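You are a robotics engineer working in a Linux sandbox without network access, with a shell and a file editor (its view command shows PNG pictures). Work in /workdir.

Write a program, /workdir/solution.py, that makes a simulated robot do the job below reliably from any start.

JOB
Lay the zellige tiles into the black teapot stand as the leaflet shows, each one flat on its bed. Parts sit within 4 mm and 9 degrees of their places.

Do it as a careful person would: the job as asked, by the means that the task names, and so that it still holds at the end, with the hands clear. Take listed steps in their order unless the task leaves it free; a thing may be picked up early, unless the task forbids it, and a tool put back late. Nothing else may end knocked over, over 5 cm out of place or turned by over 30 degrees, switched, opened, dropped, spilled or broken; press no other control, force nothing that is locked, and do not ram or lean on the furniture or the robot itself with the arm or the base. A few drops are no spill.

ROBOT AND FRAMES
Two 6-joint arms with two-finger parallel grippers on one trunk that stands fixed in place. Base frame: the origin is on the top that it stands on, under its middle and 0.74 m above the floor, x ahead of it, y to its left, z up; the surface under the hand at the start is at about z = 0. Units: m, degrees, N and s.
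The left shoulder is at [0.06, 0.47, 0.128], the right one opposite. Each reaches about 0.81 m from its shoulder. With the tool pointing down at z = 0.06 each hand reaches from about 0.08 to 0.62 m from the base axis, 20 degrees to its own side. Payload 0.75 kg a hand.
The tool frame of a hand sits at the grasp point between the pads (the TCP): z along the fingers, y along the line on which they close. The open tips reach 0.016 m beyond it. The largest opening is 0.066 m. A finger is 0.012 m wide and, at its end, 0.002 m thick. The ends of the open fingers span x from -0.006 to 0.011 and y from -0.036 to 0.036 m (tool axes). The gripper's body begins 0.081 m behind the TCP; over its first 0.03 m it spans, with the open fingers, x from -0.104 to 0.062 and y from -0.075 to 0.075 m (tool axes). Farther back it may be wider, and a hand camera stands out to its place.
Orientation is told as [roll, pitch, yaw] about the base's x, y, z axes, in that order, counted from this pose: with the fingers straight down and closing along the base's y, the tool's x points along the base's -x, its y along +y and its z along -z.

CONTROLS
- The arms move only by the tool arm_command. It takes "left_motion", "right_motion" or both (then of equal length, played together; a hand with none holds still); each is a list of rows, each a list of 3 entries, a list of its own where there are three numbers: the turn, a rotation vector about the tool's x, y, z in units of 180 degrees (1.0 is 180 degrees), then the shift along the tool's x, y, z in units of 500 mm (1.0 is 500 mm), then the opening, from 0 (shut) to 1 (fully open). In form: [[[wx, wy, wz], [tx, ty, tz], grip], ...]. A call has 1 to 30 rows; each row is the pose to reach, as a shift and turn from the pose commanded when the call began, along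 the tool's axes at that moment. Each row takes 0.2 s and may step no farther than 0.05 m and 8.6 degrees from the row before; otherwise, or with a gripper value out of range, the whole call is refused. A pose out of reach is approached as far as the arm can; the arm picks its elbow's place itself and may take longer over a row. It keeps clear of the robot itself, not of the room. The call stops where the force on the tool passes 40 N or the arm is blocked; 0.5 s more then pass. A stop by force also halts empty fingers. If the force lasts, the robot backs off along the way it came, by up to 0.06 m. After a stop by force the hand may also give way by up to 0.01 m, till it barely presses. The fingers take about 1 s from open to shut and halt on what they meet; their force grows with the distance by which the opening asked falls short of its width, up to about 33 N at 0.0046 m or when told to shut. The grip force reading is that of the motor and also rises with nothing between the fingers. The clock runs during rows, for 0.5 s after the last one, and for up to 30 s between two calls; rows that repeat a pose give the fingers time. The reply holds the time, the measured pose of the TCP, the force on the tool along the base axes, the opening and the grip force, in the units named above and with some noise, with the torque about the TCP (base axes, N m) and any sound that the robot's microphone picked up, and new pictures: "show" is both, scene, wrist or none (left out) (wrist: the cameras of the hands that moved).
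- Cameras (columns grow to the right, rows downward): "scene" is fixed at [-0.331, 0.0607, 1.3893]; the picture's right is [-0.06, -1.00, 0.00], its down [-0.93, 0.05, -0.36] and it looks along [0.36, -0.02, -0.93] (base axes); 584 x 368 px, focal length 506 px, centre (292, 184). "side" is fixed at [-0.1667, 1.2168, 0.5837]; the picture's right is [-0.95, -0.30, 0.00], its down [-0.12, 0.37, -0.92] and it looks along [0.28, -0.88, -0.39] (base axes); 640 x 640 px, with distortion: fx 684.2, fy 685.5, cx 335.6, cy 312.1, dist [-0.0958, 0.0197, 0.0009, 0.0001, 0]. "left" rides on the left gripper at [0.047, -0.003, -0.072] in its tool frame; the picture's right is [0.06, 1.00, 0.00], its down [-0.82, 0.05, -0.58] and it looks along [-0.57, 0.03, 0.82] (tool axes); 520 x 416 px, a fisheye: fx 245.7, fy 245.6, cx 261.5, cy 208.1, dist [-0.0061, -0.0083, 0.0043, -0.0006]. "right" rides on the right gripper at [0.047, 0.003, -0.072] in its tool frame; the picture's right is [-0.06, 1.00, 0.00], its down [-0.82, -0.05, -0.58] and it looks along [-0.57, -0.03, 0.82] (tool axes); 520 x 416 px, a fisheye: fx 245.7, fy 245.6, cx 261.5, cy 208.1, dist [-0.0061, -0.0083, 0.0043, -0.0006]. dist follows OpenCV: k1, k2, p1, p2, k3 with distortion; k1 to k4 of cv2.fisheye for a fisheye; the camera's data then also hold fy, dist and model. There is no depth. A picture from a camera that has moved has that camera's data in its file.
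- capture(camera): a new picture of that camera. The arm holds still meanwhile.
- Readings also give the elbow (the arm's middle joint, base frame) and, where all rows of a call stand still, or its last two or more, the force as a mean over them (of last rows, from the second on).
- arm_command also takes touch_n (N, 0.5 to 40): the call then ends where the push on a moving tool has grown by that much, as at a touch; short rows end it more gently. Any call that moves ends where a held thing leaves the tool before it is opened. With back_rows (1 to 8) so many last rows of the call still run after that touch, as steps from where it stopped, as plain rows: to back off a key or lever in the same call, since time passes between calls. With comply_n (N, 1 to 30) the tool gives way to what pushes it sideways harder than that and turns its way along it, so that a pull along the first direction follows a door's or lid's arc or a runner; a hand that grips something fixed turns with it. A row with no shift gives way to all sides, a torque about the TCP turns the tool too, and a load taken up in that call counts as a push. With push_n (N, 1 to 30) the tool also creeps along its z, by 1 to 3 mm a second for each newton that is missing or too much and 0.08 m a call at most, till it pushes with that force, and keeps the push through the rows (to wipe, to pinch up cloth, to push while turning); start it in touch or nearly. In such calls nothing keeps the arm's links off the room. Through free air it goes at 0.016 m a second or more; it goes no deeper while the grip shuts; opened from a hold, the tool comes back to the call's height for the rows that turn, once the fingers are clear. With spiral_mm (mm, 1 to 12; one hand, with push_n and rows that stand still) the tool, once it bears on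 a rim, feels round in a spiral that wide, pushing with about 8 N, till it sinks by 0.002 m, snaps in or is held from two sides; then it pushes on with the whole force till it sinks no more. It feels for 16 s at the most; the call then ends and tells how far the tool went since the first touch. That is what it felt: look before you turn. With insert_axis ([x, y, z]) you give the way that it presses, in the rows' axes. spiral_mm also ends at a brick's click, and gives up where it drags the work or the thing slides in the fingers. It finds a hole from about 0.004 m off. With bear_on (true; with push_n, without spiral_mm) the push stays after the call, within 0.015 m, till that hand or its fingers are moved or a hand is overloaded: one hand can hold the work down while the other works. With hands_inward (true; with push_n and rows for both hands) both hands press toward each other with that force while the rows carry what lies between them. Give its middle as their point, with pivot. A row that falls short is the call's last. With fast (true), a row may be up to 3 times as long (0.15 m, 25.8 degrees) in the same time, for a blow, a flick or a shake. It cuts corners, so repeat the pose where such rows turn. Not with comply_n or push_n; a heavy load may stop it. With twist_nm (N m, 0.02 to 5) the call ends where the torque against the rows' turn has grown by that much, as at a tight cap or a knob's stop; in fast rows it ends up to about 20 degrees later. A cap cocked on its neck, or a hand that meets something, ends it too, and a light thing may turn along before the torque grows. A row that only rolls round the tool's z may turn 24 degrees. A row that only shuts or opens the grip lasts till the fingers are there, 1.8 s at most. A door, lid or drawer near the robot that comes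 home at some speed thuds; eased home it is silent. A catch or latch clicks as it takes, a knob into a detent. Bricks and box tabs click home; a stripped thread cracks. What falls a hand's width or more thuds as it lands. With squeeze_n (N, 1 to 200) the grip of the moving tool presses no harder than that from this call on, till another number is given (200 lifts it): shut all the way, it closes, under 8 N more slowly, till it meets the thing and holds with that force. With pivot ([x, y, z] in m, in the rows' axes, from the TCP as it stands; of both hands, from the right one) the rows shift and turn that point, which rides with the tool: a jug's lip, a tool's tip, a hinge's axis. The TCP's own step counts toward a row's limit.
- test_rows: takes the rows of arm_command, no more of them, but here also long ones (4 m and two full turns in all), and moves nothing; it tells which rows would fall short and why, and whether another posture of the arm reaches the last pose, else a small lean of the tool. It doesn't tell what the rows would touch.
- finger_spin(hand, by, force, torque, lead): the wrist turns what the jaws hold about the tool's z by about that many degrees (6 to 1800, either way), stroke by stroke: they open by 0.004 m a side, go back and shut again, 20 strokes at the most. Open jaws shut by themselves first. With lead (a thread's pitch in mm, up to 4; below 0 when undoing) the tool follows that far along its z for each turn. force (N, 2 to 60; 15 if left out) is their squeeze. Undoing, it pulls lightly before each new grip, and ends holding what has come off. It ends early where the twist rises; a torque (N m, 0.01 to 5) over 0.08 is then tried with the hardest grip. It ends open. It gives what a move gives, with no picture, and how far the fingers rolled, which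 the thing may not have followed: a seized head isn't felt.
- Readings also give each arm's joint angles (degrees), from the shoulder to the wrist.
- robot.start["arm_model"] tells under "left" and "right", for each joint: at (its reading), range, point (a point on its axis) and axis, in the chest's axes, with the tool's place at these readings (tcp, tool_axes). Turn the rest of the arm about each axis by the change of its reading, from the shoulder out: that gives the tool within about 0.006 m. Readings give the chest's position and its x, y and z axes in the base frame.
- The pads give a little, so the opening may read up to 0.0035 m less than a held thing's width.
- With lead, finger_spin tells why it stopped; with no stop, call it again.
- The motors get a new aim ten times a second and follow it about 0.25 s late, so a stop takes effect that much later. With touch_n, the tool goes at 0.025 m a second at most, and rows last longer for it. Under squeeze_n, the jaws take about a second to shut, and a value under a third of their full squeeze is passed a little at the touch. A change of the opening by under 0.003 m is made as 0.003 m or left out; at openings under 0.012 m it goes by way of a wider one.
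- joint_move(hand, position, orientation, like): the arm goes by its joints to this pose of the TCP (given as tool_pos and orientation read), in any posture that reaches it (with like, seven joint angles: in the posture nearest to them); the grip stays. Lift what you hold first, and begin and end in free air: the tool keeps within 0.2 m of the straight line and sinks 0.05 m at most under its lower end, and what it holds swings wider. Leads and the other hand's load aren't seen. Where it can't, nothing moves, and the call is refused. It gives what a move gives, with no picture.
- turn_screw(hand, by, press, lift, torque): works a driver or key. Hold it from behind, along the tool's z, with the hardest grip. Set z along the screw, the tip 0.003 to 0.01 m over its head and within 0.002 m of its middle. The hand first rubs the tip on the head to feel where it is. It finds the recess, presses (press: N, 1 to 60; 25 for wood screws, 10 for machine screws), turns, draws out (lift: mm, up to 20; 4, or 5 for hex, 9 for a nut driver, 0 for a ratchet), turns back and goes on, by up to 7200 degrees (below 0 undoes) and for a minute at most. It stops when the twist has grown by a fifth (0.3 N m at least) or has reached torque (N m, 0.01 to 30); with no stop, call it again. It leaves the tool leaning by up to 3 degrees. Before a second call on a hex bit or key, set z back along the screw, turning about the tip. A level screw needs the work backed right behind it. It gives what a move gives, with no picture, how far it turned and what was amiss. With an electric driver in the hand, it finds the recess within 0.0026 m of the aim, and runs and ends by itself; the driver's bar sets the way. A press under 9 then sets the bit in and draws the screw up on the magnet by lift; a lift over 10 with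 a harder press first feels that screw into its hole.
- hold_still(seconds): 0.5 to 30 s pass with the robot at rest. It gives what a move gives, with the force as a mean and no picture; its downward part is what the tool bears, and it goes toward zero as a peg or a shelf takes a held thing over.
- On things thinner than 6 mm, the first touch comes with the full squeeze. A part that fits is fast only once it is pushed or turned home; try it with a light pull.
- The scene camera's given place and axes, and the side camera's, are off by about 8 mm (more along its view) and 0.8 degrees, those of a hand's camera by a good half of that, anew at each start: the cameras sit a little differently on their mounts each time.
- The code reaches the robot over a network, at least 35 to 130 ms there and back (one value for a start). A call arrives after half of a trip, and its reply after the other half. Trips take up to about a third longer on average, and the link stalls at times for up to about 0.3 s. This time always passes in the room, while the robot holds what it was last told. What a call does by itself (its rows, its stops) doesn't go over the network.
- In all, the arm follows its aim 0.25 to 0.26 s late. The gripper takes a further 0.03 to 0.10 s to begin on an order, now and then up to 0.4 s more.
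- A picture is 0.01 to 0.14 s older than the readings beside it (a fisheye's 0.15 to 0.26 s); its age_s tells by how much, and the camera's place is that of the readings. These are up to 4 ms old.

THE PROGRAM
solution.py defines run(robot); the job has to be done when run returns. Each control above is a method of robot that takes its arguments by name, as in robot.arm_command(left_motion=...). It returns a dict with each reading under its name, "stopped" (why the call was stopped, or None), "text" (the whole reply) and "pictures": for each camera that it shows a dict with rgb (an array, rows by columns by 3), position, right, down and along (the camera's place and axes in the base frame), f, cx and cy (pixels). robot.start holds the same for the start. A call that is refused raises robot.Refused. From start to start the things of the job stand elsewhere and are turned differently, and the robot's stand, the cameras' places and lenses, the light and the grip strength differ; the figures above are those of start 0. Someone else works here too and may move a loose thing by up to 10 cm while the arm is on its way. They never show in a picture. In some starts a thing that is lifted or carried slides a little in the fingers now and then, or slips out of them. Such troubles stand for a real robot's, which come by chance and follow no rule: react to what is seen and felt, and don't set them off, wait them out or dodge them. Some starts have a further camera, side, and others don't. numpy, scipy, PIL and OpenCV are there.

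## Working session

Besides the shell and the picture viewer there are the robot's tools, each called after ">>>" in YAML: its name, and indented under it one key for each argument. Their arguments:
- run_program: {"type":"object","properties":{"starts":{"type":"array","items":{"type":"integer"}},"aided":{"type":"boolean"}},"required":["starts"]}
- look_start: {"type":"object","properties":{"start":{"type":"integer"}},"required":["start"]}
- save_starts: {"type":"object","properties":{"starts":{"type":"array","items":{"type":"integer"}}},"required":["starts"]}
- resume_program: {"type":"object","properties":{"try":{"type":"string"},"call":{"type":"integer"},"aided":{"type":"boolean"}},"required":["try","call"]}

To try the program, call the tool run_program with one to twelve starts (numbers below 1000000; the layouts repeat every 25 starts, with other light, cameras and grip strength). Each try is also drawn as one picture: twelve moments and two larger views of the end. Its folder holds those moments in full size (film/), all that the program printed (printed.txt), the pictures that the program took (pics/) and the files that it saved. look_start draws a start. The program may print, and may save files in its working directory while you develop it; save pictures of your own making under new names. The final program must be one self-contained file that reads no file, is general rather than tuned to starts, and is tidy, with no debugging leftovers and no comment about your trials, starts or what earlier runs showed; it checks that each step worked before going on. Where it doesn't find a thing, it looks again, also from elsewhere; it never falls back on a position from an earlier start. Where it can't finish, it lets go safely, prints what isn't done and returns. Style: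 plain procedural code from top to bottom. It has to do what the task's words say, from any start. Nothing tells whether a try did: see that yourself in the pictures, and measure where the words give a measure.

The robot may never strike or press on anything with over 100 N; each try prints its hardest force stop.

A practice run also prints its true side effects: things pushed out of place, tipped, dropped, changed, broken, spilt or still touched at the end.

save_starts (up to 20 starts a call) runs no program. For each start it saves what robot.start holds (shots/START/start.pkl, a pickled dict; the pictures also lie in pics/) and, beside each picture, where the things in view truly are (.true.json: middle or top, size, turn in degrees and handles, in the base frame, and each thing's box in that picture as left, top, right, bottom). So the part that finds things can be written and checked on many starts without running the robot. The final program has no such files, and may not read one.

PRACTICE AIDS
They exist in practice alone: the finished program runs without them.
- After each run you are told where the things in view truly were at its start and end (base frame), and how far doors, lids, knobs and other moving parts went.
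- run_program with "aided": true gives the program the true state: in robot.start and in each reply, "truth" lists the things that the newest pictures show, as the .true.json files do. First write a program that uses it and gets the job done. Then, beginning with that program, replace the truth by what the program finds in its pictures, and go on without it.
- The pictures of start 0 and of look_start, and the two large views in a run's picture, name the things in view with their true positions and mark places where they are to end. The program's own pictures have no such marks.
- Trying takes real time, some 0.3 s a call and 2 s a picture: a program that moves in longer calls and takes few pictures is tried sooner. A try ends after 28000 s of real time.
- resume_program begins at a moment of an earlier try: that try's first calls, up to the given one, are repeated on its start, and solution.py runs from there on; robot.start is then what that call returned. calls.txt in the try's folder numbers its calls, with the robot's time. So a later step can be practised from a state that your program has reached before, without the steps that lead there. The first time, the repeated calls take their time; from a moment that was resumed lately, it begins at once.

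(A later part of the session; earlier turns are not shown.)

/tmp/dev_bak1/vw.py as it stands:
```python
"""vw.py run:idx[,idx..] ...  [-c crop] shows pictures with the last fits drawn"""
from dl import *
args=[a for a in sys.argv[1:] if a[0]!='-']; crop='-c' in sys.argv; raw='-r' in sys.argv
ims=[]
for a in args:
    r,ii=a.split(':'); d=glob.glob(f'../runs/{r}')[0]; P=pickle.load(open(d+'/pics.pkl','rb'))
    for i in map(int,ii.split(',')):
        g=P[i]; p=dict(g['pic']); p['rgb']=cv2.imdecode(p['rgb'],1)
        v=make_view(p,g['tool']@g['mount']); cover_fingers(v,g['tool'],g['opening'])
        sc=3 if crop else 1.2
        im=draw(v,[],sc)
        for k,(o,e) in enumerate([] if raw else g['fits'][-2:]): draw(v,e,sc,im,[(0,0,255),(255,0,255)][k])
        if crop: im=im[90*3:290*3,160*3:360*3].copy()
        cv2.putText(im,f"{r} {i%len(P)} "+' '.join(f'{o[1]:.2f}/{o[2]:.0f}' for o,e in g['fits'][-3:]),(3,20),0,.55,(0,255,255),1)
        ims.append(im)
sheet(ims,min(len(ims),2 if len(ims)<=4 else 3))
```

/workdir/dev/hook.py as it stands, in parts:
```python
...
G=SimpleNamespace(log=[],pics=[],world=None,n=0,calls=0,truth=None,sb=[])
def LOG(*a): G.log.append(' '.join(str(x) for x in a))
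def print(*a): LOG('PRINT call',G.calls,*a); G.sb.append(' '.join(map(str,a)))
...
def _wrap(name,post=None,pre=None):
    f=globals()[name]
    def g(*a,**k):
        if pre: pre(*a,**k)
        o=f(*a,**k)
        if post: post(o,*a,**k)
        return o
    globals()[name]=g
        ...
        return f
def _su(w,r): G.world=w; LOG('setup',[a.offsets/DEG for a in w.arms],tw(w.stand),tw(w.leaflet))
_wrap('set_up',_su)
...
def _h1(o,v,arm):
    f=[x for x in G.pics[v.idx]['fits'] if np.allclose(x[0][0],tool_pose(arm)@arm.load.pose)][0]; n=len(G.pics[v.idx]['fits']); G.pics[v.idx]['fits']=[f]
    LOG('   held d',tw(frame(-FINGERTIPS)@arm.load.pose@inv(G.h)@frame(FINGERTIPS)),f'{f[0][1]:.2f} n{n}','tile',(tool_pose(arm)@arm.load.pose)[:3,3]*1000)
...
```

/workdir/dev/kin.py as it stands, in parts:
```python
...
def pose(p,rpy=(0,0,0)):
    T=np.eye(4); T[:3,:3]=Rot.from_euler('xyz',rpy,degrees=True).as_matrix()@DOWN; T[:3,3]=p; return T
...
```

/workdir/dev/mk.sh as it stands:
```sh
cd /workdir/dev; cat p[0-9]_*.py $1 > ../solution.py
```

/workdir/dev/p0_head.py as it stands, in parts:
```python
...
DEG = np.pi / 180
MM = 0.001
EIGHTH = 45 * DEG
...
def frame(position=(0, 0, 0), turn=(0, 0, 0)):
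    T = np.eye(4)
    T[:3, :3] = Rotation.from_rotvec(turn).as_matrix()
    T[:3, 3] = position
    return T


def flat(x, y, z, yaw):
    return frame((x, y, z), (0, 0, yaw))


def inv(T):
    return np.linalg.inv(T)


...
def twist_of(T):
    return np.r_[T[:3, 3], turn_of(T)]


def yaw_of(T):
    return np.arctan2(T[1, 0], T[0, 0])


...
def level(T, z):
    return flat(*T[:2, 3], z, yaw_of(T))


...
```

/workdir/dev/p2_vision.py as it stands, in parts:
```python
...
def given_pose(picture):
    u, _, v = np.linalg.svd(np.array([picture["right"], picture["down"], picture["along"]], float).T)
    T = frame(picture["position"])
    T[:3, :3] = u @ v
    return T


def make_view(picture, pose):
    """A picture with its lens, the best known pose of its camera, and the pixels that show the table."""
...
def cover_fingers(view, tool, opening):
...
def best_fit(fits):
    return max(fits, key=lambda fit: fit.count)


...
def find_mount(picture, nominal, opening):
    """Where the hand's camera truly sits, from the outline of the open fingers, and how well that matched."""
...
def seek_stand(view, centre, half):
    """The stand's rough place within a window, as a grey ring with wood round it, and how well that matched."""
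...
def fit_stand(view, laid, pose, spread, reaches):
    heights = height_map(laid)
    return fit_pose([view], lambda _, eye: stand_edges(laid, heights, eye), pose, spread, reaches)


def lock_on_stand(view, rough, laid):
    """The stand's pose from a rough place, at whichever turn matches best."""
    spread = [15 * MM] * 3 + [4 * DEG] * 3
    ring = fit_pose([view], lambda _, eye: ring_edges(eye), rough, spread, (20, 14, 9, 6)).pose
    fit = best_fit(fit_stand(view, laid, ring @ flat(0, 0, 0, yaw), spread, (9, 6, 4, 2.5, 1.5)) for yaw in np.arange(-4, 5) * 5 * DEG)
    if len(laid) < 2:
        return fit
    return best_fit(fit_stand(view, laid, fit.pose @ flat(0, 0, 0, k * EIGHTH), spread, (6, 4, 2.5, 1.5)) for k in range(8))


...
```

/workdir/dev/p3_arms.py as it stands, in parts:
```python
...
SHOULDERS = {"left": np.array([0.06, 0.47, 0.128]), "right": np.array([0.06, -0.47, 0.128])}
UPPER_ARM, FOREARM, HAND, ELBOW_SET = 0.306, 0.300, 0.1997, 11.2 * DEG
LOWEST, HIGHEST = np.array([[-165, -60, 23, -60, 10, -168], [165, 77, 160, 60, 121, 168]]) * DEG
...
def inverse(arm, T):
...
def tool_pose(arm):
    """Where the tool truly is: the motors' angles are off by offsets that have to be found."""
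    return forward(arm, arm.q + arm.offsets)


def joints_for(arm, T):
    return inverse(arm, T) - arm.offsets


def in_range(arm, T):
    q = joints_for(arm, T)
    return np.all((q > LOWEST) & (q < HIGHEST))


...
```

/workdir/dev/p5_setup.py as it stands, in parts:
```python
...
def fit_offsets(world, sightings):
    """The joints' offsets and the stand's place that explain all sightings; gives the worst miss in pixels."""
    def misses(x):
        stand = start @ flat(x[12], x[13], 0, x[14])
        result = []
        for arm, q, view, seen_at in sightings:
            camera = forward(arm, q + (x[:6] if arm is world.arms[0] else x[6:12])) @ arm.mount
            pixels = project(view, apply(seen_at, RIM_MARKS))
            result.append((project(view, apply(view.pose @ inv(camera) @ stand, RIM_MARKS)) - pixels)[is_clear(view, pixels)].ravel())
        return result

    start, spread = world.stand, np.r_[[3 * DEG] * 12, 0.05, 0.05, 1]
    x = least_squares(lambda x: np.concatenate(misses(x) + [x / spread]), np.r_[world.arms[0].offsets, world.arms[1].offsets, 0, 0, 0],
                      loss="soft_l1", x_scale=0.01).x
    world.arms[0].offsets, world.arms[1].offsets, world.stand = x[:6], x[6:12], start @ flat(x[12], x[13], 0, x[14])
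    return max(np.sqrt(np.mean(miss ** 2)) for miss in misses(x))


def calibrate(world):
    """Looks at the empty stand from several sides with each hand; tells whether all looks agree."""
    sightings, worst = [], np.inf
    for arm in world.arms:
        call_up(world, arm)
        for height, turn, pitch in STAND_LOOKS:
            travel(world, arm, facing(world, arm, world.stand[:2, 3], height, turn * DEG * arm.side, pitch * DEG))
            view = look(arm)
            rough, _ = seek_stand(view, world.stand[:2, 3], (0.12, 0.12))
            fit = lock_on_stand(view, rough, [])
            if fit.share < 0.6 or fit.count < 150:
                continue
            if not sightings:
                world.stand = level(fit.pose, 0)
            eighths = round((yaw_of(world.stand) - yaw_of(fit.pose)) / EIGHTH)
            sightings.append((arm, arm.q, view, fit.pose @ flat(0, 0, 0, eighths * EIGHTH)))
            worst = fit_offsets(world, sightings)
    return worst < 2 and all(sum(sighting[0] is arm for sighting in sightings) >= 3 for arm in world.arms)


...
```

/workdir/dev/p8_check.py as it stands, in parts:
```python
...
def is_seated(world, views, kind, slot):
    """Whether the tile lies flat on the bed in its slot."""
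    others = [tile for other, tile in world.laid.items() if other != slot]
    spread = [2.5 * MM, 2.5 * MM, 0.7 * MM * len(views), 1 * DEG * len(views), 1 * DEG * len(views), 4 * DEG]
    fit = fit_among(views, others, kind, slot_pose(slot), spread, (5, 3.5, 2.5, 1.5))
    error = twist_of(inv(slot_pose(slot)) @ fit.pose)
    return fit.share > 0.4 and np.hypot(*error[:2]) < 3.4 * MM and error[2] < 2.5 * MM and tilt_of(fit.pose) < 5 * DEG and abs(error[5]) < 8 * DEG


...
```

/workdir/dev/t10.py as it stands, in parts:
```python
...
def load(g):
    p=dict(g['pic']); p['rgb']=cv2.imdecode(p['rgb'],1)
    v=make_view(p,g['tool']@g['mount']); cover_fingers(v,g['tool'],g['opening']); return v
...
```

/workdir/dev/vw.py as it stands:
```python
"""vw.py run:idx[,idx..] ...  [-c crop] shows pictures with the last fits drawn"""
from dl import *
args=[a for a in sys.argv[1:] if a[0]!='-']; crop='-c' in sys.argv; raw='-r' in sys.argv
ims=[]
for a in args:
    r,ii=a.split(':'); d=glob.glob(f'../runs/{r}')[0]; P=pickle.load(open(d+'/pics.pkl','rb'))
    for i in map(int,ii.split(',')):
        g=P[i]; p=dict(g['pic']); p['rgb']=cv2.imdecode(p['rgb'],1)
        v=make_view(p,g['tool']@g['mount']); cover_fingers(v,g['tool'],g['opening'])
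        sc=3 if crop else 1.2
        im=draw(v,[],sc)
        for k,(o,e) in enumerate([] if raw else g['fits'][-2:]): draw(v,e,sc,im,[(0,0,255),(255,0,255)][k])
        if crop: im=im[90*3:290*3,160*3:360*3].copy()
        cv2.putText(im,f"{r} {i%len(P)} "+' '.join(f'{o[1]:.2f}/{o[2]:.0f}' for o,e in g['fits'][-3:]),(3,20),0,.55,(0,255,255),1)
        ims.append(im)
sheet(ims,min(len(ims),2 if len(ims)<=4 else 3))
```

```bash
cd /workdir/dev; python vw.py -r 019_start16:10,22,9,11
```

```text
(no output)
```

View /workdir/dev/v.png

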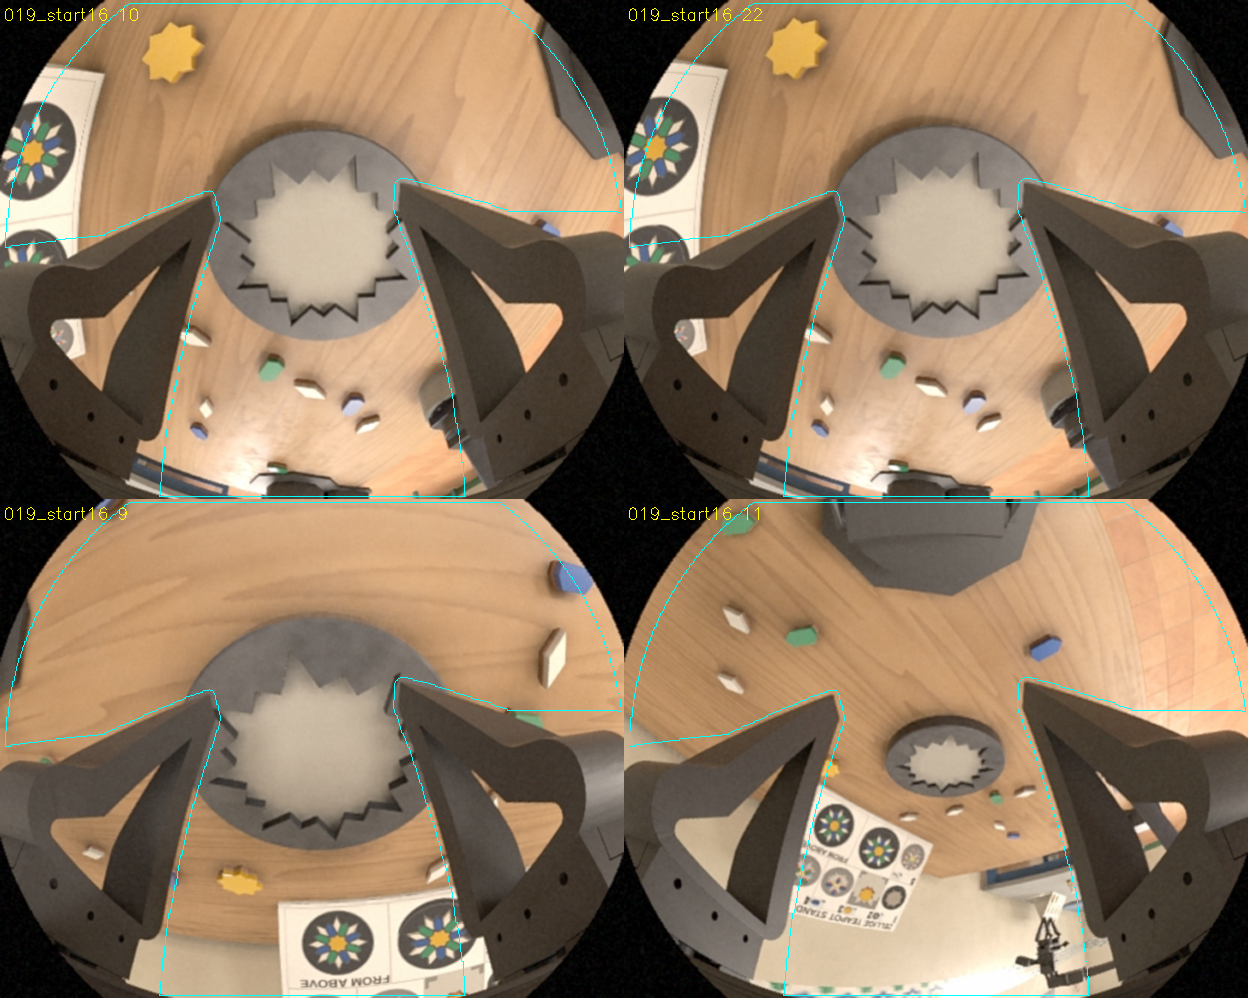

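```bash
cd /workdir/dev; cat > t15.py <<'EOF'
from dl import *
np.set_printoptions(precision=1)
d=glob.glob('../runs/'+sys.argv[1])[0]
P=pickle.load(open(d+'/pics.pkl','rb'))
arms=[SimpleNamespace(name=n,shoulder=SHOULDERS[n],offsets=np.zeros(6)) for n in SHOULDERS]
A={a.name:a for a in arms}
nom={}
tr=[t for g in P if g['truth'] for t in g['truth'] if 'stand' in t['name']][0]
world=SimpleNamespace(arms=arms,stand=frame((*tr['centre'][:2],0)))
sightings=[]
for i,g in enumerate(P[:14]):
    p=dict(g['pic']); p['rgb']=cv2.imdecode(p['rgb'],1); arm=A[g['arm']]
    if i<2: nom[arm.name]=inv(g['tool'])@given_pose(p); m,s=find_mount(p,nom[arm.name],g['opening']); print(s,twist_of(inv(nom[arm.name])@m)*[1e3,1e3,1e3,57,57,57]); continue
    arm.mount=g['mount']; arm.q=inverse(arm,given_pose(p)@inv(nom[arm.name]))
    v=make_view(p,tool_pose(arm)@arm.mount); cover_fingers(v,tool_pose(arm),g['opening'])
    rough,sc=seek_stand(v,world.stand[:2,3],(0.12,0.12)); fit=lock_on_stand(v,rough,[])
    print(i,g['arm'],arm.q/DEG,twist_of(fit.pose)*[1000,1000,1000,57,57,57],round(fit.share,2),round(fit.count),end=' ')
    if fit.share<.6 or fit.count<150: print(); continue
    if not sightings: world.stand=level(fit.pose,0)
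    e=round((yaw_of(world.stand)-yaw_of(fit.pose))/EIGHTH)
    sightings.append((arm,arm.q,v,fit.pose@flat(0,0,0,e*EIGHTH)))
    print(round(fit_offsets(world,sightings),2),arm.offsets/DEG)
EOF
python t15.py 019_start16;  python t15.py 019_start2
```

```text
0.8747184445050266 [-3.3  5.  11.5 -0.   0.5  0.2]
0.9944894479745297 [ 3.3  3.2 -3.6 -0.2 -0.4  0.2]
2 left [-72.1  31.3  54.   -0.3  94.5   0.1] [ 280.6 -130.6    3.2   -0.4   -1.1    6.8] 0.88 590 0.02 [ 0.2  0.   0.1 -1.   0.4 -0.1]
3 left [-77.7  57.3  28.2   1.   93.6 -67.2] [ 272.2 -128.4    0.5   -0.1   -0.3    6.9] 0.88 465 0.06 [ 0.2  0.3 -0.3 -1.2  0.7  1.1]
4 left [-67.9  52.5  26.4  10.5 105.3  63.7] [ 269.9 -130.2    0.2   -0.     0.1    5.9] 0.83 448 0.12 [ 0.1  0.1  0.  -1.2  0.4  1. ]
5 left [-70.7 -20.2 102.6   1.1  80.3  -0.7] [ 270.3 -133.4   -1.4   -0.5    0.5    5.7] 0.92 474 0.26 [ 0.   0.1  0.2 -1.3  0.3  1.2]
6 left [-69.8  53.7  38.6   1.2  87.2  10. ] [ 266.9 -132.1   -0.1   -0.3    0.2    5.6] 0.87 571 0.34 [ 0.   0.1  0.2 -1.4  0.2  1.2]
7 left [-53.5  53.1  32.8  -7.5  98.4 115.2] [ 266.6 -132.1    0.    -0.1    0.4    5.4] 0.85 296 0.34 [ 0.   0.1  0.2 -1.4  0.3  1.2]
8 right [ 58.2 -14.9 105.6   0.2  88.3  -0.5] [ 268.8 -121.3    5.8    2.9    1.9    2.1] 0.88 572 0.34 [ 1.9 -0.1  0.4 -3.   1.  -1.7]
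9 right [69.2 15.2 95.5  2.9 67.9 74.1] [ 262.4 -130.9    1.     0.1    0.1    5.8] 0.85 535 0.34 [ 0.5  0.3  0.1 -2.8  0.8 -3.3]
10 right [ 51.8  16.   83.4  -6.2  83.8 -61.4] [ 271.4 -132.3    1.8   -0.1    1.2    6.4] 0.59 398 
11 right [-118.2  -55.7  115.8   -2.2  137.4 -175.8] [246.9 -97.9  18.2   5.1   2.3   5.8] 0.94 523 3.32 [ 1.8 -3.6  5.2  0.1 -2.3 -0.1]
12 right [ 57.6  11.5 103.4   0.8  64.6 -14. ] [ 249.2 -133.9    0.4    3.4    1.3    2.8] 0.85 516 4.84 [ 2.4 -4.6  6.3 -0.2 -2.2 -0. ]
13 right [  32.7   37.6   61.     8.2   88.3 -127.1] [ 246.  -110.6   12.1    2.9    0.1    3.8] 0.83 513 11.79 [ 0.4 -1.   1.8 -2.4 -0.8 -3.3]
0.999474908693542 [-0.9 -4.5 -3.7 -0.   0.1 -0.2]
0.9958112441900034 [-1.7 -1.1 -2.8 -0.  -0.7  0.1]
2 left [-64.2  10.4  82.1  -0.2  87.5   0.2] [261.6  10.8  -4.7  -0.7   6.7   2.9] 0.87 560 0.07 [-0.9  0.1 -0.   6.2 -2.   0.2]
3 left [-70.4  37.2  63.7  -6.3  80.9 -69.2] [298.3  11.5   2.3   0.1   0.4   1.4] 0.85 522 0.2 [-0.1  0.9 -0.8  6.2 -2.4  1.3]
4 left [-57.4  41.4  45.4   2.8 100.3  64. ] [307.6  10.7  -0.1  -0.3   0.    1. ] 0.78 522 0.38 [-0.   0.5 -0.4  6.  -2.2  0.6]
5 left [-61.3 -43.1 113.9  -6.3  95.1  -0.2] [305.9  18.7  -6.1   0.5   0.3   2.2] 0.89 462 1.03 [ 0.1  0.9 -1.   5.6 -2.5  1. ]
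6 left [-60.6  32.9  74.6  -5.6  75.5  10.4] [308.    6.6   2.   -0.9   0.3   1.7] 0.82 478 0.98 [-0.   0.5 -0.4  5.9 -3.   1.1]
7 left [-41.5  50.   37.7 -14.3 100.1 118.3] [309.9   8.9   1.5  -1.3  -0.4   1.5] 0.84 413 1.29 [-0.   0.4 -0.3  5.9 -2.9  1. ]
8 right [62.5 12.5 79.5  0.2 87.9 -0.5] [285.3  -2.6  -4.   -1.6  -1.4   3.7] 0.85 552 1.29 [-1.8  0.7 -1.   1.9 -0.5  1.5]
9 right [74.1 39.2 60.5 -1.6 81.3 67.3] [298.2   3.1  -2.5   0.1   0.2   0.2] 0.87 563 1.19 [-1.4  0.4 -0.9  1.6 -0.2  2.2]
10 right [ 60.6  42.5  44.6 -10.8  98.1 -67.8] [295.9  -0.6   0.3  -0.3  -0.1   0.1] 0.8 538 1.16 [-1.1  0.1 -0.6  1.8 -0.1  2.7]
11 right [ 64.  -41.9 113.   -1.6  93.1  -4.2] [291.9   0.3  -0.2   0.1  -0.1  -0.3] 0.89 467 1.17 [-1.1  0.1 -0.6  1.8 -0.1  2.7]
12 right [ 63.2  33.6  73.9  -1.6  73.2 -14.9] [293.2   0.6   1.1  -0.3   0.   -0.2] 0.82 487 1.05 [-1.1 -0.3  0.1  1.6 -0.7  2.7]
13 right [  44.6   51.2   37.     7.    97.5 -122.6] [293.8  -0.2   0.5   0.2  -0.6  -0.1] 0.83 403 1.05 [-1.1 -0.3  0.1  1.6 -0.7  2.7]
```

```bash
cd /workdir/dev; python - <<'EOF'
s=open('p3_arms.py').read()
s=s.replace('''    q = joints_for(arm, T)
    return np.all((q > LOWEST) & (q < HIGHEST))
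''','''    """Whether the joints reach a pose with the wrist well ahead of the waist's axis."""
    q = joints_for(arm, T)
    return np.all((q > LOWEST) & (q < HIGHEST)) and UPPER_ARM * np.sin(q[1]) + FOREARM * np.sin(q[1] + q[2]) > 55 * MM
''')
open('p3_arms.py','w').write(s)
s=open('p5_setup.py').read()
s=s.replace('''gives the worst miss in pixels."""''','''gives each one's miss in pixels."""''')
s=s.replace('''    return max(np.sqrt(np.mean(miss ** 2)) for miss in misses(x))''','''    return [np.sqrt(np.mean(miss ** 2)) for miss in misses(x)]''')
s=s.replace('''    sightings, worst = [], np.inf
''','''    sightings, misses = [], [np.inf]
''')
s=s.replace('''            worst = fit_offsets(world, sightings)
    return worst < 2 and all(''','''            misses = fit_offsets(world, sightings)
    while max(misses) > 2 and len(sightings) > 9:
        del sightings[np.argmax(misses)]
        misses = fit_offsets(world, sightings)
    return max(misses) < 2.5 and all(''')
open('p5_setup.py','w').write(s)
s=open('p2_vision.py').read()
s=s.replace('''    if len(laid) < 2:
        return fit
    return best_fit(fit_stand(view, laid, fit.pose @ flat(0, 0, 0, k * EIGHTH), spread, (6, 4, 2.5, 1.5)) for k in range(8))''','''    turns = np.arange(8 if len(laid) > 1 else 1) * EIGHTH
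    return best_fit(fit_stand(view, laid, fit.pose @ flat(0, 0, 0, turn), spread, (9, 6, 4, 2.5, 1.5)) for turn in turns)''')
open('p2_vision.py','w').write(s)
s=open('p8_check.py').read()
s=s.replace("return fit.share > 0.4 and np.hypot(*error[:2]) < 3.4 * MM","return fit.share > 0.55 and np.hypot(*error[:2]) < 3.8 * MM")
open('p8_check.py','w').write(s)
s=open('hook.py').read()
s=s.replace("f=[x for x in G.pics[v.idx]['fits'] if np.allclose(x[0][0],tool_pose(arm)@arm.load.pose)][0]","f=[x for x in G.pics[v.idx]['fits'] if np.allclose(x[0][0],tool_pose(arm)@arm.load.pose)][0]")
s=s.replace("def _su(w,r)","_wrap('fit_offsets',lambda o,w,s:LOG('   offsets miss',np.array(o)) if len(s)>9 else None)\ndef _su(w,r)")
open('hook.py','w').write(s)
EOF
sed -i 's/print(round(fit_offsets(world,sightings),2)/print(round(max(fit_offsets(world,sightings)),2)/' t15.py; python t15.py 019_start16 | tail -6; sh mk.sh hook.py
```

```text
8 right [ 58.2 -14.9 105.6   0.2  88.3  -0.5] [ 268.9 -121.3    5.8    2.9    1.9    2.1] 0.88 572 0.34 [ 1.9 -0.1  0.4 -3.   1.  -1.7]
9 right [69.2 15.2 95.5  2.9 67.9 74.1] [ 262.4 -130.9    1.     0.1    0.1    5.8] 0.85 535 0.34 [ 0.5  0.3  0.1 -2.8  0.8 -3.3]
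10 right [ 51.8  16.   83.4  -6.2  83.8 -61.4] [ 270.6 -131.2    0.3    0.2    0.4    6.1] 0.81 554 0.34 [ 0.6  0.3  0.  -2.7  1.  -3.2]
11 right [-118.2  -55.7  115.8   -2.2  137.4 -175.8] [247.2 -97.8  19.3   5.1   2.3   5.7] 0.94 522 6.7 [-0.5 -1.8  3.4 -0.8 -1.8 -3.5]
12 right [ 57.6  11.5 103.4   0.8  64.6 -14. ] [ 265.8 -135.7   -1.6    2.5    0.8    4.4] 0.85 516 10.93 [ 0.4 -1.2  2.3 -2.2 -1.1 -3.1]
13 right [  32.7   37.6   61.     8.2   88.3 -127.1] [ 270.6 -128.3    0.4    1.5   -0.7    5.3] 0.83 513 11.82 [ 0.3 -1.   1.7 -2.4 -0.8 -3.3]
```

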